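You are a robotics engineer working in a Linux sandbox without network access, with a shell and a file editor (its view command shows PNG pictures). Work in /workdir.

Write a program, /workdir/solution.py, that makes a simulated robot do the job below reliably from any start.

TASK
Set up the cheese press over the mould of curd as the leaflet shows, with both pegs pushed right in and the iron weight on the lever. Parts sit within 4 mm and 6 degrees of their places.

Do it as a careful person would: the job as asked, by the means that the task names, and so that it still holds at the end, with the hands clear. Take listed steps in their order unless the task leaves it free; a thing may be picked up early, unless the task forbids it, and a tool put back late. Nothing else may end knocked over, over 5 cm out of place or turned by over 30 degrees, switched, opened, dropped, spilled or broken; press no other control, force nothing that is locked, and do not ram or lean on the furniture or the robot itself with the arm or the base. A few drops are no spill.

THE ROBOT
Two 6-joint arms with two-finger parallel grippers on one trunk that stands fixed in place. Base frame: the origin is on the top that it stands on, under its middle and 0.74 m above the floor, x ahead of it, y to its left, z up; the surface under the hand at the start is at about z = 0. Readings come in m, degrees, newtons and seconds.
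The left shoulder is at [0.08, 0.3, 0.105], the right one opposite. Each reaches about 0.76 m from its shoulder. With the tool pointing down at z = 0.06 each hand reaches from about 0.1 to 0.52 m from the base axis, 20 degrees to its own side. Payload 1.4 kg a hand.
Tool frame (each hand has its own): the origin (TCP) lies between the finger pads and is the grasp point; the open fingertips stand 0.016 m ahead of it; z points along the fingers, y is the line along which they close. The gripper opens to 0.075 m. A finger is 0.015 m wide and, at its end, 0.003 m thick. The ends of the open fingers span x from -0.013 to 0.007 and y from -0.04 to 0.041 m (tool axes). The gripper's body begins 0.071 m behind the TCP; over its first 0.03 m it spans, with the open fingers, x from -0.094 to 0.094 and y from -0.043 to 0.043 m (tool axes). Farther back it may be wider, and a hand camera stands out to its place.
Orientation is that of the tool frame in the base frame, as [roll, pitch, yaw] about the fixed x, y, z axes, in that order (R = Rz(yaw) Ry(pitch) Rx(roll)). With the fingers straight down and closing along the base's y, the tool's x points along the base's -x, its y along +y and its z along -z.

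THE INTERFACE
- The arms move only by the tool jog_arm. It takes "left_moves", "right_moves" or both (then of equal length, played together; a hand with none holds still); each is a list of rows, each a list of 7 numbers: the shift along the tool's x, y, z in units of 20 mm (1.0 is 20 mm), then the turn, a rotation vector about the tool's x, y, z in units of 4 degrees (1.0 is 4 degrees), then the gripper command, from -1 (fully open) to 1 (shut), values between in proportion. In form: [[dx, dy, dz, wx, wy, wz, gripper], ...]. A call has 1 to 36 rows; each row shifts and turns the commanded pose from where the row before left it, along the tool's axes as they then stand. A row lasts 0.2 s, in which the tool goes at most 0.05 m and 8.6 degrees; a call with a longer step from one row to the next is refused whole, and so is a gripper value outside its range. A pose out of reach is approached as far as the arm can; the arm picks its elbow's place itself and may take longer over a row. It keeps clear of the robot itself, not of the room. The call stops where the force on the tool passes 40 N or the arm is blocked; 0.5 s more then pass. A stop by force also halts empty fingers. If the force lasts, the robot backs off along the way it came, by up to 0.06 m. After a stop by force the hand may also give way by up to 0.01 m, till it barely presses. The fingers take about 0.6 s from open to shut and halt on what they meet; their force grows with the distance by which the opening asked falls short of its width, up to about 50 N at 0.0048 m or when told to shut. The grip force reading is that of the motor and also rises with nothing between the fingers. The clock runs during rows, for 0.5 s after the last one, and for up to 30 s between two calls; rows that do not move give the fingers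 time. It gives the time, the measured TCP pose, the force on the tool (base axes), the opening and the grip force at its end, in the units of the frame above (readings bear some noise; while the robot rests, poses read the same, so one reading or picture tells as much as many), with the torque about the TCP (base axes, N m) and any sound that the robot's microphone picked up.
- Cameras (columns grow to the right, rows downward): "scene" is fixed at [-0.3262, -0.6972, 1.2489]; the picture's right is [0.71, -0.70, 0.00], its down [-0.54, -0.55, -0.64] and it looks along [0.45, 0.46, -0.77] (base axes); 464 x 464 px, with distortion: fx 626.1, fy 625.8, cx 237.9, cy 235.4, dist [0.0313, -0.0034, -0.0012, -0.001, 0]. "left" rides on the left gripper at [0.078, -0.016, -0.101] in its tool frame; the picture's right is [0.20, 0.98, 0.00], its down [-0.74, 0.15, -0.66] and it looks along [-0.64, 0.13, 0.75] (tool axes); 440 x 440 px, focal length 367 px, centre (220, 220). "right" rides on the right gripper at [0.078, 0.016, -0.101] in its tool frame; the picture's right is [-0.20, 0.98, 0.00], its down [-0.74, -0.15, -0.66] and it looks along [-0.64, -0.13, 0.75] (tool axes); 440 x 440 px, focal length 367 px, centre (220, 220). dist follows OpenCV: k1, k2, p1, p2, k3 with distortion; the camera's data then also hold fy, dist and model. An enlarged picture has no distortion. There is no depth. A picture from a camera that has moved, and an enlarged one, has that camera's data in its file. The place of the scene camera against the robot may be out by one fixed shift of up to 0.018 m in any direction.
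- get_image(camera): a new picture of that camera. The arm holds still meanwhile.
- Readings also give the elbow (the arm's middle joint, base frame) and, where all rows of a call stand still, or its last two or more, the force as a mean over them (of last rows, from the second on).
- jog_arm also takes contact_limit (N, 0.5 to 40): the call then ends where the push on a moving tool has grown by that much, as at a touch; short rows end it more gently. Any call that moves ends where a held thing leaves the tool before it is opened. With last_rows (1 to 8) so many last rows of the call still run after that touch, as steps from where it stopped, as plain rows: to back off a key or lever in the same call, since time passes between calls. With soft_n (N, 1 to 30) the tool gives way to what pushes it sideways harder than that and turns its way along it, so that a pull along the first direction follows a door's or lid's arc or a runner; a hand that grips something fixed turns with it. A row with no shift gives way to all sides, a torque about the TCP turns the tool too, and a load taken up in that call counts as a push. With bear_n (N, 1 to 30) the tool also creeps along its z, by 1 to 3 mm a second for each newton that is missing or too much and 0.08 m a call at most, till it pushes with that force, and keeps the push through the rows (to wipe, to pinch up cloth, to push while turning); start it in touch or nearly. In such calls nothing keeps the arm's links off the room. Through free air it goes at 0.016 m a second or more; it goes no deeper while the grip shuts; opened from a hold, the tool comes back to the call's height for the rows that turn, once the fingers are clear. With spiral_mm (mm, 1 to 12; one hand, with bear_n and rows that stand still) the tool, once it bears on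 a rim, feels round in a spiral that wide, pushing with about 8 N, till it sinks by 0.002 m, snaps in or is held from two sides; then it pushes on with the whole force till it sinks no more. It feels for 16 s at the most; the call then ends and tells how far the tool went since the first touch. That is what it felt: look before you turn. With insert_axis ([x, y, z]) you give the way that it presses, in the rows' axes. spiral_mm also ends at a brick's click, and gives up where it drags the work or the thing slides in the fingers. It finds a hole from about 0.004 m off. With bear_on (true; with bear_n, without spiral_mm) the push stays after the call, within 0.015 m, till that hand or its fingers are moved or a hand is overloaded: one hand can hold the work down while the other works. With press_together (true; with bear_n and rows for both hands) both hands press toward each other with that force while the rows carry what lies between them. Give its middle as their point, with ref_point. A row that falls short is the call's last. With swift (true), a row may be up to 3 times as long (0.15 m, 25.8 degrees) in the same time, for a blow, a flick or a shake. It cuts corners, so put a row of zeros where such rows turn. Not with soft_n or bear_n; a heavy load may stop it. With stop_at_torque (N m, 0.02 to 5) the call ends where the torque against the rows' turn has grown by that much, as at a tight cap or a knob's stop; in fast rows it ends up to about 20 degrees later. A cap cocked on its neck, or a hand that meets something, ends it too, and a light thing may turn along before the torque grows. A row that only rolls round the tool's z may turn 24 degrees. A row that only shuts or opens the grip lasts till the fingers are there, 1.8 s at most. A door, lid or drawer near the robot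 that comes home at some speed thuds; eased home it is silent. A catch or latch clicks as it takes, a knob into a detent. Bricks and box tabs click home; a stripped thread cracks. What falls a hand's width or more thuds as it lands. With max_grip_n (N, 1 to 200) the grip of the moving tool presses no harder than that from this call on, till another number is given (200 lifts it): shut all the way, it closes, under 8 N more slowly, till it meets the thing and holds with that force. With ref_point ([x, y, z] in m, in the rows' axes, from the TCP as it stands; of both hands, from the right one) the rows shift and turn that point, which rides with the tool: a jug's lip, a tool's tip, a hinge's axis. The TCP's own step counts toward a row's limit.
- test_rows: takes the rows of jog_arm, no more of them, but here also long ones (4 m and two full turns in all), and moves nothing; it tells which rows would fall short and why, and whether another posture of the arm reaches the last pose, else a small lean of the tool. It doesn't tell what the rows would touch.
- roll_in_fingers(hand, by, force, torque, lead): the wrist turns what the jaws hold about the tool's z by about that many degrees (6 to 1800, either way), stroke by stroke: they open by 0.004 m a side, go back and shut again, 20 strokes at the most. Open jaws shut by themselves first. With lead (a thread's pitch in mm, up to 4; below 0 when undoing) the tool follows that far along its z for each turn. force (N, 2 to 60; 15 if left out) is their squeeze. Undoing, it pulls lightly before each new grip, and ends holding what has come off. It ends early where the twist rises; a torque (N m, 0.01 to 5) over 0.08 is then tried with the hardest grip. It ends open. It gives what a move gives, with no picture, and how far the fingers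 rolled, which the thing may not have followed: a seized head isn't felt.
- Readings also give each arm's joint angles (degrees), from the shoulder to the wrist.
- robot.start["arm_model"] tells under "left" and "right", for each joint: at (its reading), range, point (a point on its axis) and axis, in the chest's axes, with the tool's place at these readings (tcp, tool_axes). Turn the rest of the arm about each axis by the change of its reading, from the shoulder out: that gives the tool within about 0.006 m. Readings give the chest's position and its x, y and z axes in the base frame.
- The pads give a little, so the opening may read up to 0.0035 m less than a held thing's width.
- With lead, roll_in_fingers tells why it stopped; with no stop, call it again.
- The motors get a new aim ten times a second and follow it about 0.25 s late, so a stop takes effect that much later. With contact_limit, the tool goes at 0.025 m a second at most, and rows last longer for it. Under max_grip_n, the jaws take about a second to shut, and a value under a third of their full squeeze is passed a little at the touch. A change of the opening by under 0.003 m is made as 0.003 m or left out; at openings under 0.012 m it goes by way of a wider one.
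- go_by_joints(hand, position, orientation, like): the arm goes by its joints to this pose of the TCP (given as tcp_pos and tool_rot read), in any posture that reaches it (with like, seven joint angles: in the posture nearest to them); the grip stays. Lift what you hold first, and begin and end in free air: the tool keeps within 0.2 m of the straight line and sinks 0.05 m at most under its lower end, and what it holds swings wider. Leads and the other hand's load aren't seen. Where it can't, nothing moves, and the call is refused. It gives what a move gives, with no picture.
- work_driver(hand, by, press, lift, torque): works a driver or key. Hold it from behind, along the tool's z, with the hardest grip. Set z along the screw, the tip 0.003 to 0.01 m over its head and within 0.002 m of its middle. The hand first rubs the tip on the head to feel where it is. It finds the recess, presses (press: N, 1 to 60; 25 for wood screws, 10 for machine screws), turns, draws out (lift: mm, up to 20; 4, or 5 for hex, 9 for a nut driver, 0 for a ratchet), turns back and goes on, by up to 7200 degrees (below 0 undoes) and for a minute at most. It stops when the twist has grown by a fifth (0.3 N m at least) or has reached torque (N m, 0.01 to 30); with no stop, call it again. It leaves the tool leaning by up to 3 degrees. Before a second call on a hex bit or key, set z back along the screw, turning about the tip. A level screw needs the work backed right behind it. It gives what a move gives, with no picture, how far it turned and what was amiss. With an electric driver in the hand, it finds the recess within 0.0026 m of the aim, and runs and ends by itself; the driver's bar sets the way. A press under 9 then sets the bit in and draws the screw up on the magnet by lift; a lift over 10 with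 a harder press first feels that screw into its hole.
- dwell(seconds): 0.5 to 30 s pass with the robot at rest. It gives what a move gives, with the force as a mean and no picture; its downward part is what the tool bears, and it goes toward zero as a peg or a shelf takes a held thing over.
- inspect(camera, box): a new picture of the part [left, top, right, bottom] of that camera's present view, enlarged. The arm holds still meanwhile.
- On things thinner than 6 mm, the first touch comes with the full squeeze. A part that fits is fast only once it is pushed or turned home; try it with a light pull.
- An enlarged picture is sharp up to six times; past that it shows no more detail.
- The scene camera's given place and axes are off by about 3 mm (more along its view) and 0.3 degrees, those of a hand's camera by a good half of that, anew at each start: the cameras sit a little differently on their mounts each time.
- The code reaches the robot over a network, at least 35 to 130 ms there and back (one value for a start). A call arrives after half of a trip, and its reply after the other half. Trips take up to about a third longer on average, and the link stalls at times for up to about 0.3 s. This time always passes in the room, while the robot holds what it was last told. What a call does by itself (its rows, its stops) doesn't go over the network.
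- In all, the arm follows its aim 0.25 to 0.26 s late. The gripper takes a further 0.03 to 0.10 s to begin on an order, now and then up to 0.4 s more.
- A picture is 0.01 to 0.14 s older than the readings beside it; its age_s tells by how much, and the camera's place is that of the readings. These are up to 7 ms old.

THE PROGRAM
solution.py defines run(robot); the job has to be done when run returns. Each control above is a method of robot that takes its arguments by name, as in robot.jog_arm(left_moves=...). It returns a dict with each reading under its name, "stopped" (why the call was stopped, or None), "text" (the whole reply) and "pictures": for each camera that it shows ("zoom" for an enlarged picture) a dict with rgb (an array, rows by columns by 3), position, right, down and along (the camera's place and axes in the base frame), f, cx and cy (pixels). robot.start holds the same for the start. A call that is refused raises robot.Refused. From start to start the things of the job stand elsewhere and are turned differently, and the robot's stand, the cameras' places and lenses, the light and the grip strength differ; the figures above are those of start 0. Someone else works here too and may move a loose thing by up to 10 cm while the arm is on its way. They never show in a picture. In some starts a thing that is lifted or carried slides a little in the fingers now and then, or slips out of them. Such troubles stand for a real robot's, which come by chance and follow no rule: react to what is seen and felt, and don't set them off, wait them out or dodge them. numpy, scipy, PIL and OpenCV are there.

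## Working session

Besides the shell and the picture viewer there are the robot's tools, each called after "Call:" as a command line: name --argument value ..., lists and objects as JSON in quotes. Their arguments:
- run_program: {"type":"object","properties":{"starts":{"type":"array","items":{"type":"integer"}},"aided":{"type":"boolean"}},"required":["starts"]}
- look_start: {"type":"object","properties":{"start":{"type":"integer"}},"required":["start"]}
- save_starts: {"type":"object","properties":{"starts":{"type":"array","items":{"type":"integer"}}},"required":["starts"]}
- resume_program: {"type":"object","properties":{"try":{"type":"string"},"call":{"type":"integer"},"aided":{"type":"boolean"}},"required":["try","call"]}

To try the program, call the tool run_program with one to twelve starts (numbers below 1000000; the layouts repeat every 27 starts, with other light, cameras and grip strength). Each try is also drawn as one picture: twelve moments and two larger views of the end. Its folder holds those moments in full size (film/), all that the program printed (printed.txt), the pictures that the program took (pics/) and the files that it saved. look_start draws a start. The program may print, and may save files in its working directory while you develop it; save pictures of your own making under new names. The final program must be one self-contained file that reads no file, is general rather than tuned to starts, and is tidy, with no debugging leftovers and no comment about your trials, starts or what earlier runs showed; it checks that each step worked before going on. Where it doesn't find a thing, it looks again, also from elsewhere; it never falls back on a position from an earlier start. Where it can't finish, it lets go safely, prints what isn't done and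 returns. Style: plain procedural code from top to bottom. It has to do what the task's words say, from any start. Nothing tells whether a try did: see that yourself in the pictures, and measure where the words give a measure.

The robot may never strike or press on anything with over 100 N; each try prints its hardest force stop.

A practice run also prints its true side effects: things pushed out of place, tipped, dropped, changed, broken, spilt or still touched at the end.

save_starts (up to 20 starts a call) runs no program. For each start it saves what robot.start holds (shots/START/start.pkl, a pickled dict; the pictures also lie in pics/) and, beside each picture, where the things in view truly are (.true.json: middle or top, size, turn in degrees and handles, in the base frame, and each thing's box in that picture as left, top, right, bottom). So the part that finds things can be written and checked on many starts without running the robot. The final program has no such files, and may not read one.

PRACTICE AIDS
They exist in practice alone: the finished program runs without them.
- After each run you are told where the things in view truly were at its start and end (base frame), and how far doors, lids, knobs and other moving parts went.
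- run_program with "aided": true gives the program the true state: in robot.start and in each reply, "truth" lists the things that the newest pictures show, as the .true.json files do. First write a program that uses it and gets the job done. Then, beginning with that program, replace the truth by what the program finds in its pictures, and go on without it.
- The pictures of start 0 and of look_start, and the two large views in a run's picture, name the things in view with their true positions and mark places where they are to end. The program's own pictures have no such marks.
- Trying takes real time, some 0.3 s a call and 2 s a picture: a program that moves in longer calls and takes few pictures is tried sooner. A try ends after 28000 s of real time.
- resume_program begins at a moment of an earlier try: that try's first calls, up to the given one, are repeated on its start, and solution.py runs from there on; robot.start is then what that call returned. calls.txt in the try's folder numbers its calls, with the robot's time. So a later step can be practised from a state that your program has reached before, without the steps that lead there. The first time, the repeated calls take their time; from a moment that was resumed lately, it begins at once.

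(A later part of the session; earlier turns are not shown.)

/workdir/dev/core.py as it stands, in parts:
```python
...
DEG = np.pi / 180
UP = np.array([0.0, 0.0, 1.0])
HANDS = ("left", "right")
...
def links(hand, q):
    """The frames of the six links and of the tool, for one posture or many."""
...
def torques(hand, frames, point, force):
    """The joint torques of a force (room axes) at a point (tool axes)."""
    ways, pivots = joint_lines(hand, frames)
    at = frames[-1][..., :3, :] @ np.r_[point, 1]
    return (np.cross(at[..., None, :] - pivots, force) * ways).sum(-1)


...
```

View /workdir/runs/029_start14/film.png

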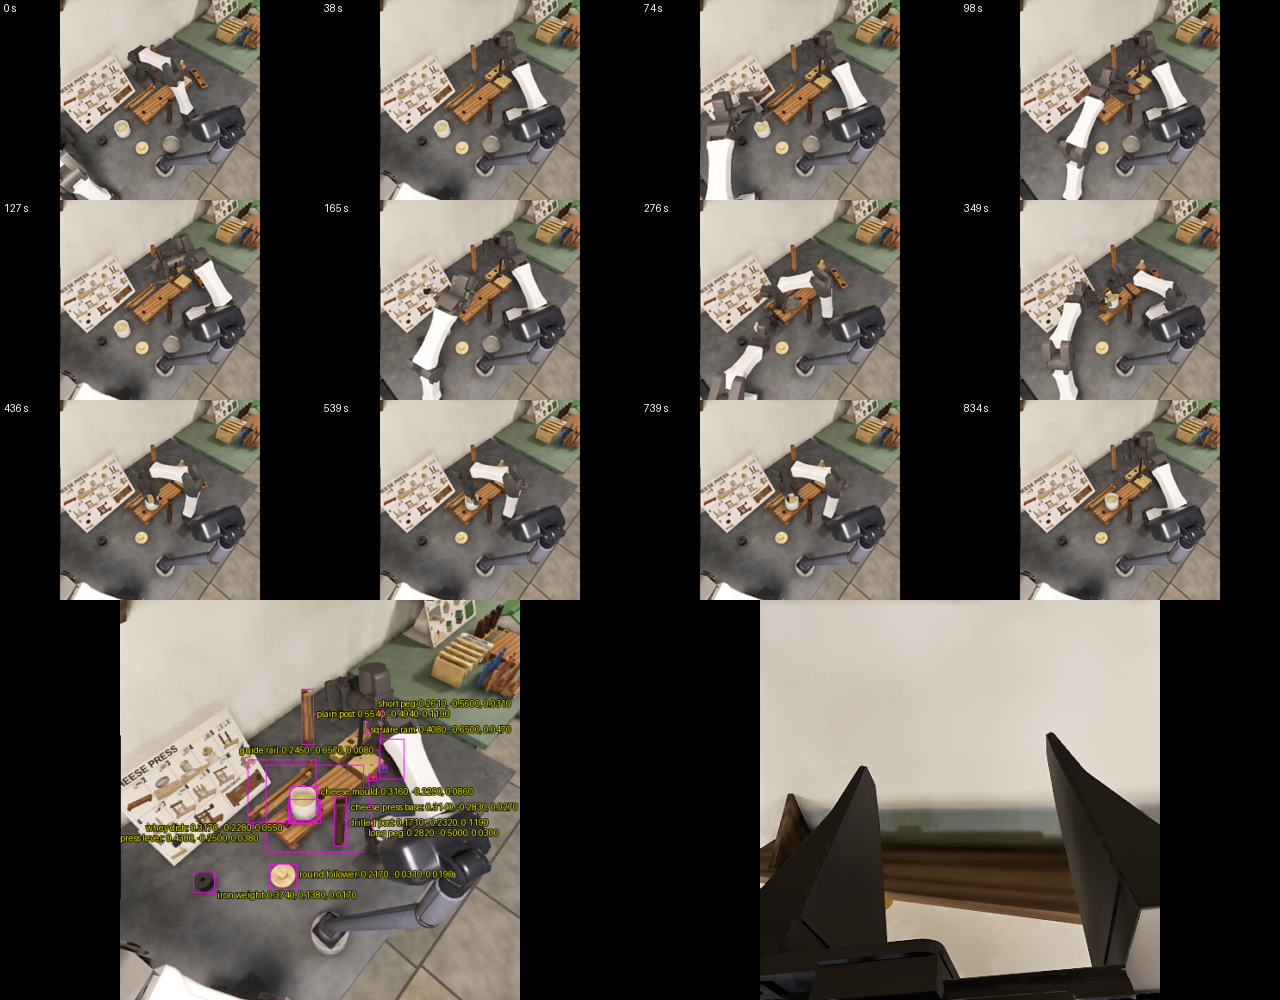

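```bash
cd /workdir && awk '$1>=364 && $1<=440' runs/029_start14/log.txt | grep -a -v "TRUTH\|path\|arrived" | grep -a "follower\|[A-Z][A-Z]\|grasp\|closed" | cut -c1-130 | head -60
```

```text
 364.1   155 RESULT mould [ 0.6  0.3  0.2 -0.1 -0.1  0.1] True
 364.1   155    fit 279 scene follower q0.54 s0.4 n196 
 364.1   156    fit 280 scene follower q0.54 s0.4 n198 
 364.1   156 ROUTE follower 1.95 0 0
 364.1   156 TAKE follower right [-2.6 -4.5 32.6] [ 0.1  0.3 -0.9] 0
 380.6   157    fit BAD 285 right follower q0.01 s0.1 n822 
 380.6   157    fit BAD 286 right follower q0.01 s0.1 n2038 
 380.6   157    fit BAD 287 scene follower q0.00 s0.0 n651 
 380.6   157    fit BAD 288 scene follower q0.00 s0.0 n108 
 380.6   158    fit BAD 289 scene follower q0.00 s0.0 n651 
 380.6   158    fit BAD 290 right follower q0.01 s0.1 n2038 
 380.6   158 SEEK follower
 380.6   158    weigh 292 scene follower 0.46 = q0.53 e0.87 t1.00 n37 WRONG 231mm 7d s2.0
 380.6   158 find scene follower 0.46 WRONG 231mm 7d
 380.6   158 watch right ['follower'] 17 4.48 [1.6 1.7 1.8]
 388.9   159    weigh 295 right follower 0.24 = q0.36 e0.68 t1.00 n89 WRONG 232mm 6d s2.5
 388.9   159    weigh 295 right follower 0.12 = q0.21 e0.54 t1.00 n88 WRONG 234mm 7d s1.0
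 388.9   159 confirm right follower 0.24 0.89 4.4 faith 0.25 0.02
 388.9   159    fit 296 right follower q0.42 s2.3 n582 
 388.9   159 watch right ['follower'] 18 2.04 [0.8 0.9 0.9]
 391.9   160    weigh 299 right follower 0.42 = q0.58 e0.72 t1.00 n88 WRONG 232mm 7d s1.5
 391.9   160    weigh 299 right follower 0.41 = q0.58 e0.70 t1.00 n89 WRONG 233mm 6d s1.3
 391.9   160 confirm right follower 0.42 0.89 1.9 faith 0.42 0.02
 391.9   160    fit 300 right follower q0.58 s0.8 n516 
 391.9   161 ROUTE follower 0.53 0 0
 391.9   161 TAKE follower right [-1.1 -4.  33.4] [ 0.1 -0.  -1. ] 0
 401.7   162    fit 303 right follower q0.37 s0.7 n531 
 401.7   162    fit 304 right follower q0.38 s0.6 n1434 
 404.4   162    fit BAD 306 right follower q0.33 s0.5 n732 
 404.4   162    fit BAD 307 scene follower q0.31 s0.7 n288 
 404.4   162 at grasp 0.45 [-1.1  0.6 -0.9  0.1  0.   0. ] [ 0.3  0.3 -2.3]
 406.5   162 at grasp 0.2 [-0.4  0.5 -1.1 -0.1  0.1  0.3] [ 0.5  0.1 -0.7]
 411.9   162 at grasp 0 [ 0.1 -0.5  0.5  0.2  0.3 -0. ] [ 0.5 -0.2  2.1]
 414.2   162 closed 0.0 40.1
 420.1   163    fit BAD 319 scene follower q0.24 s1.3 n69 
 420.1   164 ROUTE follower 0.55 0 0
 420.1   164 TAKE follower right [-1.1 -4.  33.4] [ 0.1 -0.  -1. ] 0
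 423.2   164    fit 322 right follower q0.36 s0.9 n537 
 423.2   165    fit 323 right follower q0.38 s0.6 n1428 
 425.9   165    fit BAD 325 right follower q0.34 s0.7 n714 
 425.9   165    fit BAD 326 scene follower q0.30 s0.8 n282 
 425.9   165 at grasp 0.45 [0.3 0.4 1.3 0.1 0.1 0.1] [ 0.2 -0.4  1.2]
 428.0   165 at grasp 0.2 [-0.6 -0.2 -0.3  0.  -0.1 -0.1] [ 0.2 -0.2  0.3]
 430.1   165 at grasp 0 [-0.2 -0.1  0.1 -0.   0.1  0.1] [ 0.3  0.1 -2.1]
 432.8   165 closed 0.0 40.2
 438.7   167 ROUTE follower 0.57 0 0
 438.7   167 TAKE follower right [-1.1 -4.  33.4] [ 0.1 -0.  -1. ] 0
```

```bash
cd /workdir && cat src/p8b_search.py
```

```text
# ---------------------------------------------------------------- searching pictures

# Lightness, red against blue and red against green, less the table's; and their spreads.
TONES = {"wood": ((0.05, 0.73, 0.35), (0.4, 0.16, 0.07)), "dark": ((-0.47, 0.48, 0.3), (0.3, 0.16, 0.09)),
         "pale": ((0.5, 0.52, 0.17), (0.4, 0.17, 0.08)), "white": ((0.7, 0.22, 0.06), (0.3, 0.24, 0.08)),
         "paper": ((0.85, 0.05, 0.02), (0.35, 0.15, 0.08)), "steel": ((0.4, 0.05, 0.02), (0.7, 0.1, 0.05)),
         "iron": ((-0.5, 0.06, 0.04), (0.3, 0.1, 0.06)), "red": ((0, 1.05, 1), (0.5, 0.4, 0.35)),
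         "cream": ((0.6, 0.4, 0.11), (0.4, 0.17, 0.08)),
         "blue": ((0.1, -0.6, -0.23), (0.5, 0.25, 0.18))}


# The most distinct things come first, and holders before what they hold.
SEARCH_ORDER = ("base", "mould", "leaflet", *POSTS, "peg block", "rack", "lever", "cradle", "rail",
                "dish", "follower", "weight", "ram", "long peg", "short peg")
TABLE_AREA = ((0.36, 0), (0.38, 0.9))
CELLS = np.mgrid[0.03:0.72:0.04, -0.88:0.9:0.04, 0.02:0.03].reshape(3, -1).T
NOTHING = {"match": 0, "share": 0, "worth": 0}
FOUND, DOUBTED, SURE = 0.3, 0.2, 0.3
# How far a search goes: things as they usually stand, also lying over, or fallen anyhow.
USUAL, LYING, FALLEN = range(3)
# The turn that leaves a thing's outline much the same.
RIVALS = {"base": np.pi, "lever": np.pi, "drilled post": np.pi / 2, "plain post": np.pi / 2}


def grounded(name, T):
    """A thing's pose, shifted so that it touches the table with its middle over the origin."""
    return moved(T, -np.r_[apply(T, MIDDLE[name])[:2], apply(T, CORNERS[name])[:, 2].min()])


def rests(name):
    """The ways in which a thing can lie on a flat top, the usual one first; long sides along x."""
    side, edge = spin(1, np.pi / 2), spin(0, np.pi / 2)
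    turns = [np.eye(4)]
    if "post" in name:
        turns += [side, edge @ side]
    elif name == "lever":
        turns += [spin(1, 2.3 * DEG), edge @ spin(2, 2.3 * DEG), inverse(edge) @ spin(2, -2.3 * DEG)]
    elif name in ("long peg", "short peg", "ram"):
        turns += [resting_pose(name)]
    elif name in ("rail", "weight", "follower", "mould"):
        turns += [spin(1, 134 * DEG) if name == "follower" else edge]
    poses = [grounded(name, T) for T in turns]
    if name == "lever":
        poses[0] = moved(poses[0], 0.0052 * UP)
    return poses


def leaning(name):
    """The ways in which a thing lies with one end on something."""
    poses = rests(name)[name not in UPRIGHT + ("rail",):][:2]
    return [grounded(name, spin(1, tilt * DEG) @ T) for T in poses for tilt in (-22, 22)]


def pixel_grid(view, step):
    return np.mgrid[2:view["size"] - 2:step, 2:view["size"] - 2:step].reshape(2, -1).T


def tinted(w, view):
    """Adds to a view its tones less those of the table."""
    camera, uv = where(w, CAMERAS[view["camera"]]), pixel_grid(view, 8)
    rays = rays_through(view, uv)
    depth, stuff, _ = cast(seen_from(camera, scenery(w, view["camera"])), rays)
    off_middle = np.linalg.norm(apply(camera, rays * depth[:, None]) - (0.35, 0, 0), axis=1)
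    u, v = uv[np.argsort(off_middle + 9 * (stuff != "table"))[:sum(stuff == "table") * 2 // 3 + 1]].T
    table = np.median(view["tones"][v, u], 0)
    return dict(view, tints=view["tones"] - np.clip(table, (0, -0.1, -0.05), (9, 0.22, 0.11)))


def likeness(tints, *stuffs):
    """How well colours suit any of these stuffs."""
    misses = [(((tints - TONES[stuff][0]) / TONES[stuff][1]) ** 2).sum(-1) for stuff in stuffs]
    return np.exp(-np.min(misses, 0) / 4)


def fresh_colour(view, name, known):
    """How well each pixel suits a thing; less where a known thing accounts for it as well."""
    colour, uv = likeness(view["tints"], SHAPES[name][0]["stuff"]), pixel_grid(view, 4)
    stuffs, usual = cast(known, rays_through(view, uv))[1], np.zeros(colour.shape, np.float32)
    for stuff in set(stuffs) & set(TONES):
        u, v = uv[stuffs == stuff].T
        usual[v, u] = likeness(view["tints"][v, u], stuff) > 0.8 * colour[v, u]
    return colour * (1 - 0.3 * cv2.dilate(usual, np.ones((4, 4))))


def inner_points(name):
    balls = part_balls(name)[:len(part_balls(name)) if "peg" not in name else 3]
    return balls[np.linspace(0, len(balls) - 1, 16).astype(int), :3]


def rarity(marks, whole):
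    """Weights that make each direction of an outline count alike, its ends as much as its sides."""
    ways, all_ways = (m["normal"] * np.where(m["outline"], m["outward"], 1)[:, None] for m in (marks, whole))
    return marks["length"] / (np.exp(6 * (ways @ all_ways.T - 1)) @ whole["length"] + 0.03 * whole["length"].sum())


def candidates(w, view, name, poses, area):
    """Scores and poses of a thing that rests in one of these poses within an area (middle and
    half size); the best first, and no two alike."""
    camera = where(w, CAMERAS[view["camera"]])
    known = seen_from(camera, scenery(w, view["camera"], name))
    back, inner, colour = inverse(camera), inner_points(name), fresh_colour(view, name, known)
    grid = pixel_grid(view, 2)
    spread = 9 + int(view["f"] / 50)
    grid = grid[cv2.dilate(cv2.blur(colour, (3, 3)), np.ones((spread, spread)))[grid[:, 1], grid[:, 0]] > 0.5]
    rays, tiles = rays_through(view, grid), grid * 5 // view["size"] @ (1, 5)
    found = []
    for rest in poses:
        depth = (apply(rest, MIDDLE[name])[2] - camera[2, 3]) / np.minimum(rays @ camera[2, :3], -1e-3)
        places = apply(camera, rays * depth[:, None]) * [1, 1, 0]
        possible = (depth > 0.1) & (abs(places[:, :2] - area[0]) < area[1]).all(1)
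        possible[possible] = depth[possible] < cast(known, rays[possible])[0]
        reach = np.linalg.norm(apply(rest, CORNERS[name])[:, :2], axis=1).max()
        for tile in np.unique(tiles[possible]):
            group = possible & (tiles == tile)
            centre, size = places[group].mean(0), reach * view["f"] / depth[group].mean()
            blur = 2 if size < 30 else 3 if size < 80 else 5
            offsets = (places[group] - centre)[::1 + blur // 2, None] @ camera[:3, :3]
            count = 1 if name in ROUND and rest[2, 2] > 0.99 else int(max(2 * size / blur, 24))
            for heading in spin(2, np.arange(count) * 2 * np.pi / count):
                T = moved(heading @ rest, centre)
                uv = np.clip(pixels(view, apply(back @ T, inner) + offsets) + 0.5, 0, view["size"] - 1).astype(int)
                tint = colour[uv[..., 1], uv[..., 0]].mean(1)
                near = np.flatnonzero(tint > 0.3)
                marks = len(near) and edge_marks(view, name, back @ T, [("table", TABLE, back)], 30, True)
                if marks and len(marks["X"]) >= 12:
                    marks["kind"] *= apply(rest, CORNERS[name])[:, 2].min() < 0.02
                    support = edge_support(view, marks, pixels(view, marks["X"] + offsets[near]), blur)
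                    score = tint[near] * np.average(support, 1, rarity(marks, marks) ** 0.5)
                    found.append((score.max(), moved(T, camera[:3, :3] @ offsets[near[score.argmax()], 0])))
    return sorted(found, key=lambda pair: -pair[0])


def unlike(found, name, count, far, turn):
    """The first few of the (score, pose) pairs that lie or are turned this far apart."""
    kept, middle = [], shift(*MIDDLE[name])
    for _, T in found:
        if len(kept) < count and all(np.greater(gap(T @ middle, U @ middle), (far, turn)).any() for U in kept):
            kept.append(T)
    return kept


def draft(w):
    """A copy of what is known, to try a guess on."""
    return dict(w, frames=dict(w["frames"]), cov=w["cov"].copy(), errors=dict(w["errors"]))


def aimed(w, camera, name, T):
    """A draft in which a camera sees the middle of a thing where it would be at T."""
    w = draft(w)
    seen, slope, _ = relative(w, CAMERAS[camera], name)
    middle, wanted = (apply(U, MIDDLE[name]) for U in (seen, inverse(where(w, CAMERAS[camera])) @ T))
    rows = np.vstack([pixel_motion({"f": middle[2] / 0.004}, seen, middle[None])[0].T,
                      np.r_[0, 0, 0, T[2, :3]] / (6 * DEG)])
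    correct(w, rows @ slope, (wanted * middle[2] / wanted[2] - middle) / 0.004, np.eye(3))
    return w


def supposing(w, camera, name, T, level):
    """A draft in which a thing is found anew at T."""
    w, about = draft(w), adjoint(pose(T[:3, :3].T))
    height, tilt = (10, 6) if level == FALLEN else (0.7, 0.2)
    set_frame(w, name, "room", T, about @ doubt((200, 200, height), (tilt, tilt, 30)) @ about.T)
    return aimed(w, camera, name, T)


def clashes(w, name):
    """Whether a thing would lie inside another."""
    balls = np.c_[apply(where(w, name), inner_points(name)), np.zeros(16)]
    return (room_to_things(balls[:, None], obstacles(things(w, name, "leaflet"))) < 0.002).mean() > 0.3


def weigh(w, view, name, wanted=0.7):
    """Fits a thing in a draft. Tells how well its edges and its colour match a view and what
    share of its outline shows; the match is worth less if that is under the wanted share."""
    dev_record(w, view, name)  # DEV
    fit, parent = fit_in(w, view, name, 0), w["frames"][name][0]
    if not fit or fit["length"] < 150:
        return NOTHING
    believe(w, view, name, fit)
    camera = where(w, CAMERAS[view["camera"]])
    others = seen_from(camera, scenery(w, view["camera"], name))
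    T, uv = inverse(camera) @ where(w, name), pixel_grid(view, 5)
    holder = [item for item in others if item[0] in ("table", parent)]
    shown, whole = ({key: value[marks["outline"]] for key, value in marks.items()} for marks in
                    (edge_marks(view, name, T, others, 150), edge_marks(view, name, T, holder, 150, True)))
    _, stuff, owner = cast(others + [(name, SHAPES[name], T)], rays_through(view, uv))
    u, v = uv[(owner == name) & (stuff == SHAPES[name][0]["stuff"])].T
    if len(u) < 20 or min(len(shown["X"]), len(whole["X"])) < 12 or (parent == "room" and clashes(w, name)):
        return NOTHING
    weights = rarity(shown, whole)
    support = np.average(edge_support(view, shown, pixels(view, shown["X"]), 2), None, weights)
    stuffs = ("wood", "dark") if name in POSTS else (SHAPES[name][0]["stuff"],)
    tint = min(likeness(view["tints"][v, u], *stuffs).mean() / 0.55, 1)
    share = min(weights.sum() / rarity(whole, whole).sum(), 1)
    match = (fit["quality"] - 0.1 * max(fit["surprise"] - 3.5, 0)) * max(support, 0) * tint
    dev_weigh(w, view, name, fit, match, support, tint, share)  # DEV
    return {"match": match, "share": share, "worth": match * min(share / wanted, 1), "draft": w,
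            "tint": np.median(view["tints"][v, u], 0)}


def best_of(guesses):
    return max(guesses, key=lambda guess: guess["worth"], default=NOTHING)


def close_up(w, camera, name):
    """An enlarged view of where a thing is thought to be; None if it wouldn't show."""
    square = window(w, camera, name, CORNERS[name])
    if square and marks_due(w, camera, square, name)["length"].sum() > 150:
        return tinted(w, snap(w, camera, square))
    return None


def homes(w, name):
    """Drafts with a thing in each of the places that are made for it."""
    places = []
    if name == "cradle" and "lever" in w["frames"]:
        lever = where(w, "lever")
        heading = spin(2, np.arctan2(lever[1, 0], lever[0, 0]))
        places = [("room", shift(*lever[:2, 3]) @ heading, doubt((8, 1, 0.5), (0.2, 0.2, 1)))]
    elif name == "lever" and "cradle" in w["frames"]:
        places = [("room", where(w, "cradle") @ spin(2, turn) @ rests(name)[0], doubt((8, 1, 1), (0.5, 0.3, 1)))
                  for turn in (0, np.pi)]
    elif name == "ram":
        places = [("rack", shift(x, 0, 0.004), doubt(1, 1.5)) for x in (0.07, 0, -0.07)]
    elif name in ("long peg", "short peg"):
        places = [("peg block", spin(2, turn) @ peg_seat(x, -45, 30), doubt((1, 1, 3), (2, 2, 0)))
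                  for turn in (0, np.pi) for x in (-30, 30)]
    if name == w["step"] and SEATS[name][0] in w["frames"]:
        anchor = SEATS[name][0]
        places.append((anchor, inverse(where(w, anchor)) @ seat_of(w, name), doubt(4, 2)))
    drafts = []
    for parent, T, spread in places:
        if parent == "room" or parent in w["frames"]:
            drafts.append(draft(w))
            set_frame(drafts[-1], name, parent, T, spread)
    return drafts


def guesses(w, view, name, level):
    """Weighs the places where a thing may be in a view: its homes, the table, the top of the
    base, and leaning or lying on other things."""
    camera, poses = view["camera"], rests(name)
    for trial in homes(w, name):
        close = close_up(trial, camera, name)
        yield [weigh(trial, close, name, 0.25)] if close else []
    raised = [moved(T, 0.046 * UP) for T in poses]
    searches = [] if level == USUAL and name in ("ram", "long peg", "short peg") else [(poses[:1], TABLE_AREA)]
    if level == LYING and name in SEATS and "base" in w["frames"]:
        searches += [(raised, (where(w, "base")[:2, 3], 0.17))]
    if level >= LYING:
        searches += [(poses[1:], TABLE_AREA)]
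    if level == FALLEN:
        searches += [(raised, TABLE_AREA), (leaning(name), TABLE_AREA)]
    for poses, area in searches:
        found = [pair for pair in candidates(w, view, name, poses, area) if pair[0] > 0.14]
        for T in unlike(found, name, 3, 0.04, np.inf):
            close, middle = close_up(supposing(w, camera, name, T, LYING), camera, name), apply(T, MIDDLE[name])
            near = candidates(w, close, name, poses, (middle[:2], 0.03)) if close else []
            yield [weigh(supposing(w, camera, name, U, level), close, name) for U in unlike(near, name, 4, 0.01, 0.3)]


def accept(w, name, guess):
    w.update({key: guess["draft"][key] for key in ("frames", "cov", "errors")})
    w["tints"].setdefault(name, []).append(guess["tint"])


def find_in(w, camera, names, level):
    """Searches a camera's view for things; tells which were found."""
    view, found = tinted(w, snap(w, camera)), []
    for name in names:
        best = NOTHING
        for some in guesses(w, view, name, level):
            best = best_of([best] + some)
            if best["worth"] > 1.5 * FOUND:
                break
        note(w, "find", camera, name, float(best["worth"]), dev_error(best["draft"], name) if best["worth"] else "")  # DEV
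        if best["worth"] > FOUND:
            accept(w, name, best)
            w["faith"][name], w["lead"][name] = min(best["worth"] - DOUBTED, 0.7 * SURE), 0.02
            found.append(name)
        elif best["worth"] > 0.1 and best["match"] > DOUBTED:
            w["hints"].append(apply(where(best["draft"], name), MIDDLE[name]))
    return found


def nearness(point, reach):
    return np.exp(-((CELLS - point)[:, :2] ** 2).sum(1) / reach ** 2)


def still_unseen(w, camera, unseen, spot):
    """How much each cell of the table is worth another look, after a look toward a spot."""
    hidden = 0.9 - 0.7 * nearness(spot, 0.15)
    unseen = unseen * np.where(in_sight(w, camera, CELLS), 0.5 if camera == "scene" else 0.25, hidden)
    while w["hints"]:
        near = nearness(w["hints"].pop(), 0.1)
        unseen += 2 * unseen.max() * near * 0.2 ** w["hinted"]
        w["hinted"] += near
    return unseen / unseen.max()


def forget(w, name):
    """Drops a thing that isn't where it was thought to be, unless it is a part of what is built."""
    if w["done"] and name in w["done"] + ["base"]:
        return
    for other, (parent, _) in list(w["frames"].items()):
        if parent == name:
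            forget(w, other)
    for key in ("frames", "tints", "faith"):
        w[key].pop(name)


def turned_round(w, name):
    """A draft with a thing turned the other way that it may seem to stand."""
    w, middle = draft(w), shift(*MIDDLE[name])
    rehang(w, name, w["frames"][name][0], wobble(w, name, 1), middle @ spin(2, RIVALS[name]) @ inverse(middle))
    return w


def confirm(w, camera, name):
    """Checks a find from another side, and forgets one that isn't there."""
    view, T = close_up(w, camera, name), where(w, name)
    if view is None:
        return
    middle, about = apply(T, MIDDLE[name]), adjoint(shift(*-MIDDLE[name]))[:3]
    blur = np.sqrt(np.trace(about @ relative(w, CAMERAS[camera], name)[2] @ about.T))
    drafts = [draft(w)]
    if blur > 0.012:
        found = candidates(w, view, name, [moved(T, -middle * [1, 1, 0])], (middle[:2], 2 * blur + 0.02))
        found = [(score, U) for score, U in found if gap(T, U)[1] < 12 * DEG and score > 0.16]
        drafts = [aimed(w, camera, name, U) for U in unlike(found, name, 3, 0.015, np.inf)]
    rivals = [turned_round(trial, name) for trial in drafts if name in RIVALS]
    guess, rival = (best_of([weigh(trial, view, name) for trial in some]) for some in (drafts, rivals))
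    if guess["match"] < 1.5 * FOUND and guess["share"] > 0.4 and blur < 0.012:
        trial = draft(w)
        loosen(trial, name, wobble(w, name, 4))
        freer = weigh(trial, view, name)
        guess = freer if freer["match"] > guess["match"] + 0.15 else guess
    if rivals:
        w["lead"][name] += (guess["match"] - rival["match"]) * min(guess["share"], rival["share"]) ** 2
        if w["lead"][name] < 0:
            guess, w["lead"][name] = rival, -w["lead"][name]
    if guess["worth"] > FOUND if blur > 0.012 else guess["match"] > DOUBTED + 0.05:
        accept(w, name, guess)
    elif blur > 0.012:
        return
    w["faith"][name] = min(w["faith"][name] + (guess["match"] - DOUBTED) * guess["share"] ** 2, 2 * SURE)
    note(w, "confirm", camera, name, float(guess["match"]), float(guess["share"]), blur / MM, "faith", w["faith"][name], w["lead"][name])  # DEV
    if w["faith"][name] < 0:
        forget(w, name)


def look_from_above(w, points, weights):
    """Takes a hand's camera high over the points that weigh most, and checks all that it sees."""
    near = np.exp(-((points[:, None] - points) ** 2).sum(-1) / 0.15 ** 2)
    spot = points[np.argmax(near @ weights * weights ** 0.2)]
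    hand = overlook(w, spot, points, weights)
    for name in SEARCH_ORDER:
        if name in w["frames"] and name not in w["astray"] and not holder_of(w, name):
            confirm(w, hand, name)
    return hand, spot


def missing(w):
    return [name for name in SEARCH_ORDER if name not in w["frames"]]


def sort_posts(w):
    """Names the posts by their wood: the drilled one is the darker."""
    drilled, plain = (np.mean(w["tints"][post], 0) @ (1, 3, -3) if post in w["frames"] else 0.85 for post in POSTS)
    note(w, "POSTS", drilled, plain)  # DEV
    if drilled > plain:
        names = dict(zip(POSTS, POSTS[::-1]))
        for key in ("frames", "block", "tints", "faith", "lead"):
            w[key] = {names.get(name, name): value for name, value in w[key].items()}


def tour(w, looks, level):
    """Looks over the table till each thing is found and has been seen from more than one side."""
    find_in(w, "scene", missing(w), level)
    unseen, patience = still_unseen(w, "scene", 1, np.zeros(3)), dict.fromkeys(SEARCH_ORDER, 1.0)
    for _ in range(looks):
        sort_posts(w)
        unsure = [name for name in SEARCH_ORDER if w["faith"].get(name, 1) < SURE and patience[name] > 0.3]
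        note(w, "TOUR", unsure, missing(w))  # DEV
        if not unsure and not missing(w):
            break
        middle = np.mean([T[1, 3] for _, T in things(w)] + [0])
        points = np.vstack([CELLS] + [apply(where(w, name), inner_points(name) * (1.1, 1.1, 1)) for name in unsure])
        weights = np.r_[unseen * np.exp(-((CELLS[:, 1] - middle) / 0.62) ** 4) * bool(missing(w)),
                        np.repeat([2 * patience[name] for name in unsure], 16)]
        hand, spot = look_from_above(w, points, weights)
        for name, seen in zip(unsure, in_sight(w, hand, points[len(CELLS):]).reshape(-1, 16)):
            patience[name] *= 0.95 - 0.35 * seen.mean()
        for name in find_in(w, hand, missing(w), level):
            patience[name] = 1.0
            confirm(w, "scene", name)
        unseen = still_unseen(w, hand, unseen, spot)


def find_all(w):
    """Finds the things: first as they usually stand, then however they may lie."""
    tour(w, 7, USUAL)
    tour(w, 22, LYING)
    sort_posts(w)
    sideways = np.concatenate([apply(T, CORNERS[name])[:, 1] for name, T in things(w)] + [[0]])
    w["span"] = sideways.min(), sideways.max()
    w["cov"] *= 2


def survey(w, name, looks):
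    """Measures a thing with the free hands' cameras from so many sides, or more till it is sure
    to be there; False if it isn't."""
    w["floor"] = 0.0
    for hand in sorted(2 * HANDS, key=lambda hand: gap(shift(*shoulder(hand)), where(w, name))[0]):
        if name in w["frames"] and not w["held"][hand] and (looks > 0 or w["faith"][name] < SURE):
            make_way(w, hand)
            if watch(w, hand, [name], CORNERS[name], lead_doubt(w, name, MIDDLE[name], "room", 0)):
                confirm(w, hand, name)
                look_round(w, hand)
                looks -= 1
    return w["faith"].get(name, 0) > 0.8 * SURE


def find_anew(w, camera, name):
    """Searches a camera's view for a thing, and keeps the find only if other views bear it out."""
    if not find_in(w, camera, [name], FALLEN):
        return False
    sure = survey(w, name, 2)
    if not sure and name in w["frames"]:
        forget(w, name)
    return sure


def seek(w, name):
    """Looks for a thing that isn't where it was: from where the cameras are, then from above."""
    note(w, "SEEK", name)  # DEV
    middle = where(w, name)[:3, 3] if name in w["frames"] else (0.36, 0, 0)
    unseen, w["hinted"] = 1 / (1 + (np.linalg.norm((CELLS - middle)[:, :2], axis=1) / 0.15) ** 3), 0
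    if any(find_anew(w, camera, name) for camera in CAMERAS):
        return True
    for attempt in range(14):
        for hand in HANDS:
            if not w["held"][hand] and where(w, hand)[2, 3] < TALLEST:
                rise(w, hand)
        w["floor"], camera = TALLEST, "scene"
        if attempt:
            camera, spot = look_from_above(w, CELLS, unseen)
        else:
            for hand in HANDS:
                make_way(w, hand)
        if find_anew(w, camera, name):
            return True
        unseen = still_unseen(w, camera, unseen, spot if attempt else np.zeros(3))
    w["floor"] = 0.0
    return False
```

```bash
cd /workdir && awk '$1>=1400 && $1<=1620' runs/029_start15/log.txt | grep -a -v " fit \|TRUTH\|path\|arrived\|watch" | cut -c1-7,14-110 | head -90
```

```text
1402.3 lift [-0.7 -0.   0.5 -0.2 -0.1 -0.1] [0.7 0.4 2.5] 16.7
1404.1 lift [-0.1 -1.   0.5 -0.1 -0.1  0. ] [1.  0.5 3.3] 16.7
1404.1 ROUTE short peg 2.68 0 0
1404.1 PUT IN short peg left [ 0.4 -0.9 -0. ] [ 54.3  -4.5 139.2 -49.4  73.9 -90.8]
1430.6 line up short peg [50.3  1.7] 1.13
1439.5 line up short peg [46.3  1. ] 0.47
1439.5 TAKE lever right [54.2 -6.7 22.2] [0.9 0.3 0. ] 2
1453.0 at grasp 0.45 [ 0.5 -2.4  0.9  0.5 -0.2  0.4] [ 0.2 -0.   0.8]
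1454.6 at grasp 0.2 [-0.9  0.2 -0.6  0.1 -0.2  0.2] [3.9 2.  1.1]
1455.8 at grasp 0 [-0.2  0.3  0.6 -0.1 -0.1 -0. ] [2.3 1.3 0.7]
1457.7 closed 21.8 54.6
1458.9 LEVEL [ 0.6 -0.7  5.5] [-0.7  4.8 -0.2] [0.5 0.3 0.3]
1462.7 LEVEL [-0.5 -0.4 -0.6] [-0.2 -0.1 -0. ] [-0.8 -0.3  1.2]
1464.4 line up short peg [49.  4.] 0.6
1467.6 line up short peg [48.2  0.8] 0.58
1467.6 drive [48.2  0.8] 0.6 [ 2.7 -4.   0.9] 0.1
1468.9 drive [44.9  2.5] 2.3 [ 4.5 -7.1  1.2] 0.4
1468.9 drive [44.9  2.5] 2.3 [ 4.5 -7.1  1.2] 0.4
1468.9 drive [44.9  2.5] 2.3 [ 4.5 -7.1  1.2] 0.4
1468.9 drive [44.9  2.5] 2.3 [ 4.5 -7.1  1.2] 0.4
1468.9 drive [44.9  2.5] 2.3 [ 4.5 -7.1  1.2] 0.4
1468.9 drive [44.9  2.5] 2.3 [ 4.5 -7.1  1.2] 0.4
1468.9 drive [44.9  2.5] 2.3 [ 4.5 -7.1  1.2] 0.4
1470.1 drive [39.2  1.4] 1.1 [ 3.3 -5.1  0.5] 0.5
1471.3 drive [35.3  1.3] 3.2 [ 5.3 -8.2  0.5] 0.2
1471.3 drive [35.3  1.3] 3.2 [ 5.3 -8.2  0.5] 0.2
1471.3 CAUGHT short peg
1475.3 line up short peg [49.2  0.4] 0.51
1478.6 line up short peg [47.   1.5] 0.6
1482.1 line up short peg [46.2  1. ] 0.65
1482.1 LEVEL [-0.3 -0.3  0.1] [-0.  -0.2  0.1] [-0.3 -0.1  1.2]
1484.0 line up short peg [49.1  2.9] 0.51
1486.5 line up short peg [49.   0.2] 0.51
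1486.5 drive [49.   0.2] -1.7 [ 0.4 -0.6  0. ] 0.2
1487.8 drive [45.9  0.7] 1.2 [ 3.4 -5.1  0.4] 0.1
1488.8 drive [41.3  0.9] 2.3 [ 4.5 -6.9  0.6] 0.1
1490.0 drive [36.3  1.8] 3.2 [ 5.3 -8.2  0.9] 0.2
1490.0 drive [36.3  1.8] 3.2 [ 5.3 -8.2  0.9] 0.2
1490.0 CAUGHT short peg
1493.9 line up short peg [49.1  1.2] 0.52
1494.9 line up short peg [49.8  1. ] 0.52
1498.3 line up short peg [46.7  1.2] 0.7
1502.0 line up short peg [45.8  0.8] 0.74
1502.0 LEVEL [-0.5 -0.4  1. ] [ 0.1 -0.3  0.3] [-0.5 -0.2  1.2]
1504.2 LEVEL [-0.2  0.  -0.4] [ 0.1 -0.2 -0. ] [-0.5 -0.7  1.3]
1505.9 line up short peg [48.3  4.1] 0.56
1509.2 line up short peg [47.7  2.5] 0.59
1512.8 line up short peg [47.3  1.4] 0.65
1515.5 line up short peg [47.3  0.9] 0.66
1515.5 drive [47.3  0.9] -3.8 [-1.7  3.3 -0.1] 0.1
1516.7 drive [44.   1.6] 1.7 [ 3.9 -6.1  0.9] 0.1
1518.0 drive [38.8  2.1] 2.2 [ 4.4 -6.8  1.1] 0.3
1518.0 drive [38.8  2.1] 2.2 [ 4.4 -6.8  1.1] 0.3
1518.0 drive [38.8  2.1] 2.2 [ 4.4 -6.8  1.1] 0.3
1518.0 drive [38.8  2.1] 2.2 [ 4.4 -6.8  1.1] 0.3
1518.0 drive [38.8  2.1] 2.2 [ 4.4 -6.8  1.1] 0.3
1518.0 drive [38.8  2.1] 2.2 [ 4.4 -6.8  1.1] 0.3
1519.2 drive [33.4  2.3] 0.7 [ 2.8 -4.3  0.5] 0.1
1520.4 drive [28.4  0.3] 1.0 [ 3.1 -4.7  0.3] 0.1
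1521.5 drive [24.3  0.2] 2.2 [ 4.3 -6.4  0.8] 0.2
1522.5 drive [19.7  0.7] 2.7 [ 4.8 -7.2  1.1] 0.2
1528.4 drive [21.5  0.5] 2.3 [ 4.4 -6.7  1. ] 0.3
1530.1 drive [17.4  0.8] 1.9 [ 3.9 -5.6  0.7] 0.3
1531.1 drive [15.9  0.3] 2.8 [ 4.8 -6.7  0.5] 0.3
1531.1 drive [15.9  0.4] 2.8 [ 4.8 -6.7  0.5] 0.3
1531.1 driven [15.9  0.4]
1531.1 drive [15.9  0.4] 2.8 [ 4.8 -6.7  0.5] 0.3
1532.4 drive [12.2  1. ] 2.6 [ 4.5 -6.3  0.5] 0.4
1533.4 drive [9.5 1.3] 3.5 [ 5.5 -7.5  1.2] 0.4
1533.4 driven [9.5 1.3]
1533.4 drive [9.5 1.3] 3.5 [ 5.5 -7.5  1.2] 0.4
1534.4 drive [5.6 0.9] 3.0 [ 4.9 -6.6  1.2] 0.3
1535.5 drive [4.3 2.1] 4.4 [ 6.2 -7.7  1.3] 1.0
1535.5 driven [4.3 2.1]
1548.7 EXAMINE short peg [7.7 0.9] 0.35
1548.7 EXAMINE short peg [7.7 0.9] 0.35
1548.7 EXAMINE short peg [7.7 0.9] 0.35
1548.7 EXAMINE short peg [7.7 0.9] 0.35
1548.7 RESULT short peg [ 0.6  0.2 -7.7  0.9  0.5  0.2] False
1548.7 FINISH short peg 1.0 1
1548.7 TAKE short peg left [  0.    0.1 -18.8] [ 0.9 -0.2 -0.4] 0
1562.4 at grasp 0.45 [ 1.4 -0.4  1.7  0.   0.2 -0. ] [ 1.2 -0.9 -0.8]
1563.7 at grasp 0.2 [ 0.3  1.1 -0.8 -0.2  0.1  0. ] [ 1.8 -1.6 -1.1]
1568.7 at grasp 0 [-0.7 -1.6  0.7  0.2 -0.  -0.2] [-0.2  0.2  0.4]
1570.7 closed 16.7 54.8
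1571.8 drive [8.1 2.2] -0.7 [ 0.1 -0.1 -0. ] 1.1
1572.8 drive [6.3 0.6] 0.9 [ 1.7 -1.2 -1.8] 0.3
1573.8 drive [3.6 0.6] 1.1 [ 1.9 -1.2 -1.8] 0.2
1574.8 drive [-0.1  0.9] 1.7 [ 2.5 -1.8 -1.5] 0.2
1575.7 drive [-5.2  0.5] 1.1 [ 1.9 -1.4 -1.3] 0.4
```

```bash
cd /workdir && awk '$1>=270 && $1<=400' runs/029_start17/log.txt | grep -a -v " fit \|path\|arrived\|watch" | cut -c1-7,14-140 | head -50
```

```text
 270.3 at grasp 0 [ 0.9  0.   1.2 -0.   0.3  0. ] [0.  0.3 0.4]
 272.4 closed 4.4 54.5
 274.8 lift [-0.4 -0.2  0.3  0.   0.1 -0. ] [-0.5 -0.   1.4] 4.4
 278.3 lift [-0.8  0.5 -0.8 -0.   0.  -0.1] [-0.8 -0.4  3.1] 4.4
 278.3 ROUTE mould 4.0 0 0
 278.3 PUT IN mould left [ 0.2 -0.2 -0.9] [ 43.3 -16.  119.6  53.5  90.4   1.4]
 289.8 line up mould [24.3  1.4] 1.03
 300.2 line up mould [20.  1.] 0.66
 312.4 line up mould [22.6  0.4] 0.53
 312.4 drive [22.6  0.4] -0.9 [-0.2  0.1  0.4] 0.1
 313.6 drive [17.3  0.5] 1.2 [ 0.3 -0.3 -1.7] 0.0
 314.8 drive [11.2  0.8] 1.6 [ 0.5 -0.4 -2.2] 0.1
 315.9 drive [5.  1.4] 1.8 [ 0.5 -0.6 -2.6] 0.2
 315.9 drive [5.4 1.4] 1.8 [ 0.5 -0.6 -2.6] 0.2
 317.1 drive [-0.   0.7] 1.8 [ 0.5 -0.6 -2.7] 0.1
 317.1 driven [0.1 0.6]
 322.8 EXAMINE mould [0.2 6.3] 0.32
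 322.8 EXAMINE mould [0.2 6.3] 0.32
 322.8 EXAMINE mould [0.2 6.3] 0.32
 322.8 EXAMINE mould [0.2 6.3] 0.32
 322.8 RESULT mould [-4.4 -4.5  0.2  0.   0.  -0.3] False
 322.8 TRUTH base [277. 104.   0.] -1.0 believed [280.6 100.3   0.1]
 322.8 TRUTH dish [-54.    1.1  55. ] -130.0 0 [0.046, 0.064] believed [-54.7   0.8  55.1]
 322.8 TRUTH mould [-58.9  -4.   86. ] 85.0 0 [0.05, 0.122] believed [-59.4  -4.6  86.2]
 322.8 TRUTH ram [ 187.2 -350.8   47. ] -90.0 0 [0.004, 0.09] believed [ 189.2 -350.    47.6]
 322.8 TRUTH long peg [  58.6 -203.    30. ] -90.0 90 [0.021, 0.039] believed [  60.3 -203.    30.6]
 322.8 TRUTH short peg [  38.6 -263.4   31. ] -90.0 93 [0.02, 0.041] believed [  40.5 -263.3   30.6]
 322.8 ROUTE mould 2.0 0 0
 322.8 TAKE mould left [23.5 33.2 65.4] [ 0.4 -0.5 -0.8] 0
 335.6 at grasp 0.45 [-1.   0.7 -0.1  0.1  0.1 -0.3] [ 1.1 -1.  -1.7]
 338.7 at grasp 0.2 [ 1.1  0.4  1.5 -0.1  0.1 -0.2] [-0.7  0.5  0.8]
 339.8 at grasp 0 [ 0.5 -0.3  0.8  0.   0.  -0.1] [ 0.6 -0.8 -1.4]
 341.8 closed 4.6 54.8
 344.9 lift [-0.7  0.3 -0.  -0.1 -0.   0. ] [-1.5  1.2  1.8] 4.6
 346.5 lift [ 1.4  0.5  1.2  0.   0.4 -0.2] [-1.5  1.1  1.8] 4.6
 346.5 ROUTE mould 4.0 0 0
 346.5 PUT IN mould left [ 0.4 -0.5 -0.8] [ 41.  -34.7 136.7  35.1  87.3   1.4]
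 351.3 line up mould [24.3  0.3] 0.91
 359.9 line up mould [22.   0.5] 0.43
 359.9 drive [22.   0.5] 0.2 [ 0.3 -0.4 -0.4] 0.3
 361.0 drive [17.   0.6] 0.8 [ 0.7 -0.7 -1.2] 0.3
 362.0 drive [12.6  0.9] -0.2 [ 0.4 -0.4 -0.3] 0.2
 363.2 drive [7.  2.3] -0.6 [ 0.  -0.2  0.1] 0.3
 364.1 drive [4.2 1.1] -0.4 [ 0.4 -0.1 -0.2] 0.3
 364.1 drive [3.9 1.8] -0.4 [ 0.4 -0.1 -0.2] 0.3
 365.3 drive [0.6 0.4] 1.8 [ 1.5 -1.1 -2.4] 0.2
 365.3 driven [0.6 0.3]
 371.1 RESULT mould [-0.5  0.6  0.1 -0.  -0.2 -0.3] True
 371.1 TRUTH base [277. 104.   0.] -1.0 believed [280.4 100.5   0.7]
 371.1 TRUTH dish [-55.   1.  55.] -130.0 0 [0.046, 0.064] believed [-54.9   0.9  55.1]
```

```bash
cd /workdir && export OMP_NUM_THREADS=1 && cat > /tmp/fr.py <<'EOF'
import sys,pickle,glob; sys.path.insert(0,'/workdir/dev')
from core import *
np.set_printoptions(precision=2, suppress=True, linewidth=170)
def load(d):
    out=[]
    f=open(d+'/sent.pkl','rb')
    while True:
        try: out.append(pickle.load(f))
        except EOFError: return out
if __name__=='__main__':
  for d in sorted(glob.glob('runs/029_*')):
    S=load(d)
    for hand in HANDS:
        R=[s for s in S if s['hand']==hand and any(k in s['stack'][-1:] for k in ('glide','nudge','travel'))]
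        rows=[]
        for j in range(6):
            lag=np.array([(s['aim']-s['plain'])[j] for s in R])/DEG
            dq=np.array([(s['q']-s['q0'])[j] for s in R])/DEG
            small=np.array([s['stack'][-1]!='travel' for s in R])
            p=lag[(dq>0.15)&small]; n=lag[(dq<-0.15)&small]
            rows.append(((np.median(p)-np.median(n))/2,(np.median(p)+np.median(n))/2,1.5*np.median(abs(np.r_[p-np.median(p),n-np.median(n)]))))
        rows=np.array(rows)
        print(d[-7:],hand[0],len(R),'f',rows[:,0],'b',rows[:,1],'sd',rows[:,2])
EOF
python3 /tmp/fr.py
```

```text
start14 l 15 f [nan nan nan nan nan nan] b [nan nan nan nan nan nan] sd [nan nan nan nan nan nan]
start14 r 225 f [0.14 0.39 0.61 0.4  0.24 0.36] b [ 0.03  0.01 -0.43  0.45 -0.1   0.09] sd [0.18 0.22 0.24 0.22 0.18 0.18]
start15 l 329 f [0.18 0.67 0.59 0.34 0.27 0.3 ] b [-0.13  0.05 -0.2  -0.15  0.02  0.07] sd [0.18 0.27 0.32 0.45 0.24 0.37]
start15 r 306 f [0.21 0.6  0.51 0.38 0.36 0.27] b [-0.16  0.13 -0.41 -0.02 -0.2  -0.07] sd [0.35 0.45 0.55 0.42 0.31 0.33]
start17 l 282 f [0.12 0.43 0.46 0.37 0.42 0.26] b [ 0.11 -0.31  0.19 -0.14  0.11  0.16] sd [0.29 0.41 0.37 0.41 0.47 0.36]
start17 r 220 f [0.15 0.51 0.45 0.36 0.25 0.28] b [-0.04  0.49 -0.75  0.01  0.05 -0.24] sd [0.31 0.4  0.48 0.51 0.26 0.29]
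start18 l 249 f [0.21 0.61 0.6  0.36 0.24 0.36] b [-0.3   0.07 -0.27  0.05 -0.25 -0.1 ] sd [0.22 0.34 0.3  0.37 0.31 0.31]
start18 r 315 f [0.16 0.59 0.49 0.41 0.32 0.24] b [ 0.01 -0.3  -0.3   0.45  0.13 -0.01] sd [0.21 0.28 0.4  0.4  0.3  0.28]
start21 l 241 f [0.21 0.47 0.56 0.42 0.31 0.35] b [-0.36 -0.04 -0.03 -0.05 -0.22 -0.04] sd [0.28 0.27 0.28 0.35 0.29 0.22]
start21 r 253 f [0.11 0.53 0.46 0.49 0.39 0.25] b [-0.19 -0.29 -0.32  0.49 -0.2  -0.22] sd [0.2  0.36 0.34 0.42 0.39 0.28]
start34 l 272 f [0.18 0.8  0.65 0.51 0.36 0.34] b [-0.16  0.24 -0.58 -0.23  0.06 -0.24] sd [0.28 0.41 0.5  0.47 0.35 0.42]
start34 r 276 f [0.21 0.44 0.56 0.3  0.47 0.3 ] b [-0.01 -0.13 -0.22  0.39 -0.16  0.05] sd [0.24 0.31 0.33 0.4  0.26 0.27]
numpy/_core/fromnumeric.py:3860: RuntimeWarning: Mean of empty slice.
  return _methods._mean(a, axis=axis, dtype=dtype,
numpy/_core/_methods.py:144: RuntimeWarning: invalid value encountered in scalar divide
  ret = ret.dtype.type(ret / rcount)
```

```bash
cd /workdir && export OMP_NUM_THREADS=1 && cat > /tmp/fr2.py <<'EOF'
import sys; sys.path.insert(0,'/tmp')
from fr import *
rows=[]
for d in sorted(glob.glob('runs/029_*')):
    S=load(d)
    for hand in HANDS:
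        R=[s for s in S if s['hand']==hand]
        last={}
        for s in R:
            kind=s['stack'][-1]
            if kind=='travel': last={}; continue
            if kind not in('glide','nudge') or s['stack'][-2] not in ('approach','line_up'): last={}; continue
            fr=links(hand,s['q'])
            tq=abs(torques(hand, fr, (-0.04, 0, -0.13), -12 * UP)+ torques(hand, fr[:4]+[fr[2]], (-0.03,0,0.1), -10*UP)*[0,1,1,0,0,0] + torques(hand, fr[:4]+[fr[1]], (0,0,0.14), -14*UP)*[0,1,0,0,0,0])
            for j in range(6):
                dq=(s['q']-s['q0'])[j]/DEG; lag=(s['aim']-s['plain'])[j]/DEG
                if abs(dq)>0.08:
                    if j in last and last[j][0]*dq<0: rows.append((int(d[-2:])*2+(hand=='left'),j,np.sign(dq)*(lag-last[j][1])/2,tq[j],0))
                    elif j in last: rows.append((int(d[-2:])*2+(hand=='left'),j,np.sign(dq)*(lag-last[j][1]),tq[j],1))
                    last[j]=(dq,lag)
rows=np.array(rows)
for j in range(6):
    r=rows[(rows[:,1]==j)&(rows[:,4]==0)]; same=rows[(rows[:,1]==j)&(rows[:,4]==1)]
    A=np.c_[np.ones(len(r)),r[:,3]]
    c=np.linalg.lstsq(A,r[:,2],rcond=None)[0]
    res=r[:,2]-A@c
    per=[np.median(r[r[:,0]==k,2]) for k in np.unique(r[:,0])]
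    print(j,len(r),'f med %.2f sd %.2f'%(np.median(r[:,2]),r[:,2].std()),'fit',np.round(c,3),'res %.2f'%res.std(),'tq',np.percentile(r[:,3],[10,50,90]),'same-dir change %.2f sd %.2f'%(np.median(same[:,2]),same[:,2].std()))
    print('   ',np.array(per))
EOF
python3 /tmp/fr2.py 2>/dev/null
```

```text
(no output)
```

```bash
cd /workdir && export OMP_NUM_THREADS=1 && python3 /tmp/fr2.py 2>&1 | tail -5; python3 - <<'EOF'
import sys; sys.path.insert(0,'/tmp')
from fr import *
import collections
S=load('runs/029_start15')
print(collections.Counter(tuple(s['stack'][-3:]) for s in S).most_common(25))
EOF
```

```text
Traceback (most recent call last):
  File "/tmp/fr2.py", line 14, in <module>
    tq=abs(torques(hand, fr, (-0.04, 0, -0.13), -12 * UP)+ torques(hand, fr[:4]+[fr[2]], (-0.03,0,0.1), -10*UP)*[0,1,1,0,0,0] + torques(hand, fr[:4]+[fr[1]], (0,0,0.14), -14*UP)*[0,1,0,0,0,0])
                                                           ~~~~~~~~~~~~~~~~~~~~~~~~~~~~~~~~~~~~~~~~~~~~~~~~~~~~^~~~~~~~~~~~~~
ValueError: operands could not be broadcast together with shapes (5,) (6,) 
[(('enter', 'line_up', 'nudge'), 106), (('take', 'approach', 'nudge'), 77), (('press_in', 'drive', 'glide'), 58), (('enter', 'line_up', 'glide'), 56), (('take', 'approach', 'glide'), 51), (('enter', 'drive', 'glide'), 51), (('go_to_any', '<genexpr>', 'travel'), 44), (('pick_up', 'draw', 'nudge'), 30), (('pick_up', 'draw', 'glide'), 27), (('make_way', 'park', 'travel'), 25), (('approach', 'go', 'travel'), 17), (('open_hand', '<genexpr>', 'glide'), 17), (('<genexpr>', 'go', 'travel'), 13), (('let_go', 'open_hand', 'relax'), 13), (('let_go', 'open_hand', 'work_fingers'), 13), (('pin_lever', 'line_up', 'nudge'), 13), (('pick_up', 'take', 'work_fingers'), 12), (('pick_up', 'take', 'relax'), 12), (('pin_lever',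 'drive', 'glide'), 12), (('pin_lever', 'line_up', 'glide'), 8), (('fit_home', 'set_down', 'nudge'), 6), (('fit_home', 'hand_over', 'nudge'), 5), (('run', 'park', 'travel'), 4), (('hand_over', 'go', 'travel'), 3), (('hand_over', 'take', 'work_fingers'), 3)]
```

```bash
cd /workdir && export OMP_NUM_THREADS=1 && sed -i 's/torques(hand, fr\[:4\]+\[fr\[2\]\]/torques(hand, fr[:6]+[fr[2]]/; s/torques(hand, fr\[:4\]+\[fr\[1\]\]/torques(hand, fr[:6]+[fr[1]]/' /tmp/fr2.py && python3 /tmp/fr2.py 2>&1 | tail -14
```

```text
0 347 f med 0.02 sd 0.10 fit [0.04 0.  ] res 0.10 tq [0. 0. 0.] same-dir change -0.04 sd 0.17
    [ 0.01  0.02  0.06 -0.   -0.    0.06  0.02  0.03  0.03  0.01  0.01]
1 211 f med 0.19 sd 0.25 fit [0.2  0.01] res 0.25 tq [1.08 4.08 8.91] same-dir change -0.04 sd 0.28
    [0.38 0.25 0.12 0.25 0.15 0.21 0.1  0.1  0.26 0.17 0.19]
2 237 f med 0.23 sd 0.22 fit [0.04 0.04] res 0.22 tq [3.86 4.62 5.02] same-dir change -0.07 sd 0.32
    [0.43 0.2  0.3  0.31 0.18 0.22 0.34 0.17 0.11 0.28 0.25]
3 307 f med 0.10 sd 0.21 fit [ 0.12 -0.  ] res 0.21 tq [0.07 0.83 1.2 ] same-dir change -0.11 sd 0.35
    [0.2  0.09 0.05 0.1  0.07 0.07 0.16 0.16 0.07 0.22 0.14]
4 303 f med 0.10 sd 0.16 fit [0.11 0.23] res 0.16 tq [0.   0.03 0.18] same-dir change -0.11 sd 0.27
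    [0.17 0.09 0.1  0.1  0.09 0.1  0.16 0.01 0.07 0.12 0.06]
5 310 f med 0.11 sd 0.16 fit [ 0.12 -1.08] res 0.16 tq [0.   0.   0.05] same-dir change -0.10 sd 0.27
    [0.16 0.15 0.09 0.07 0.08 0.1  0.05 0.05 0.11 0.24 0.03]
```

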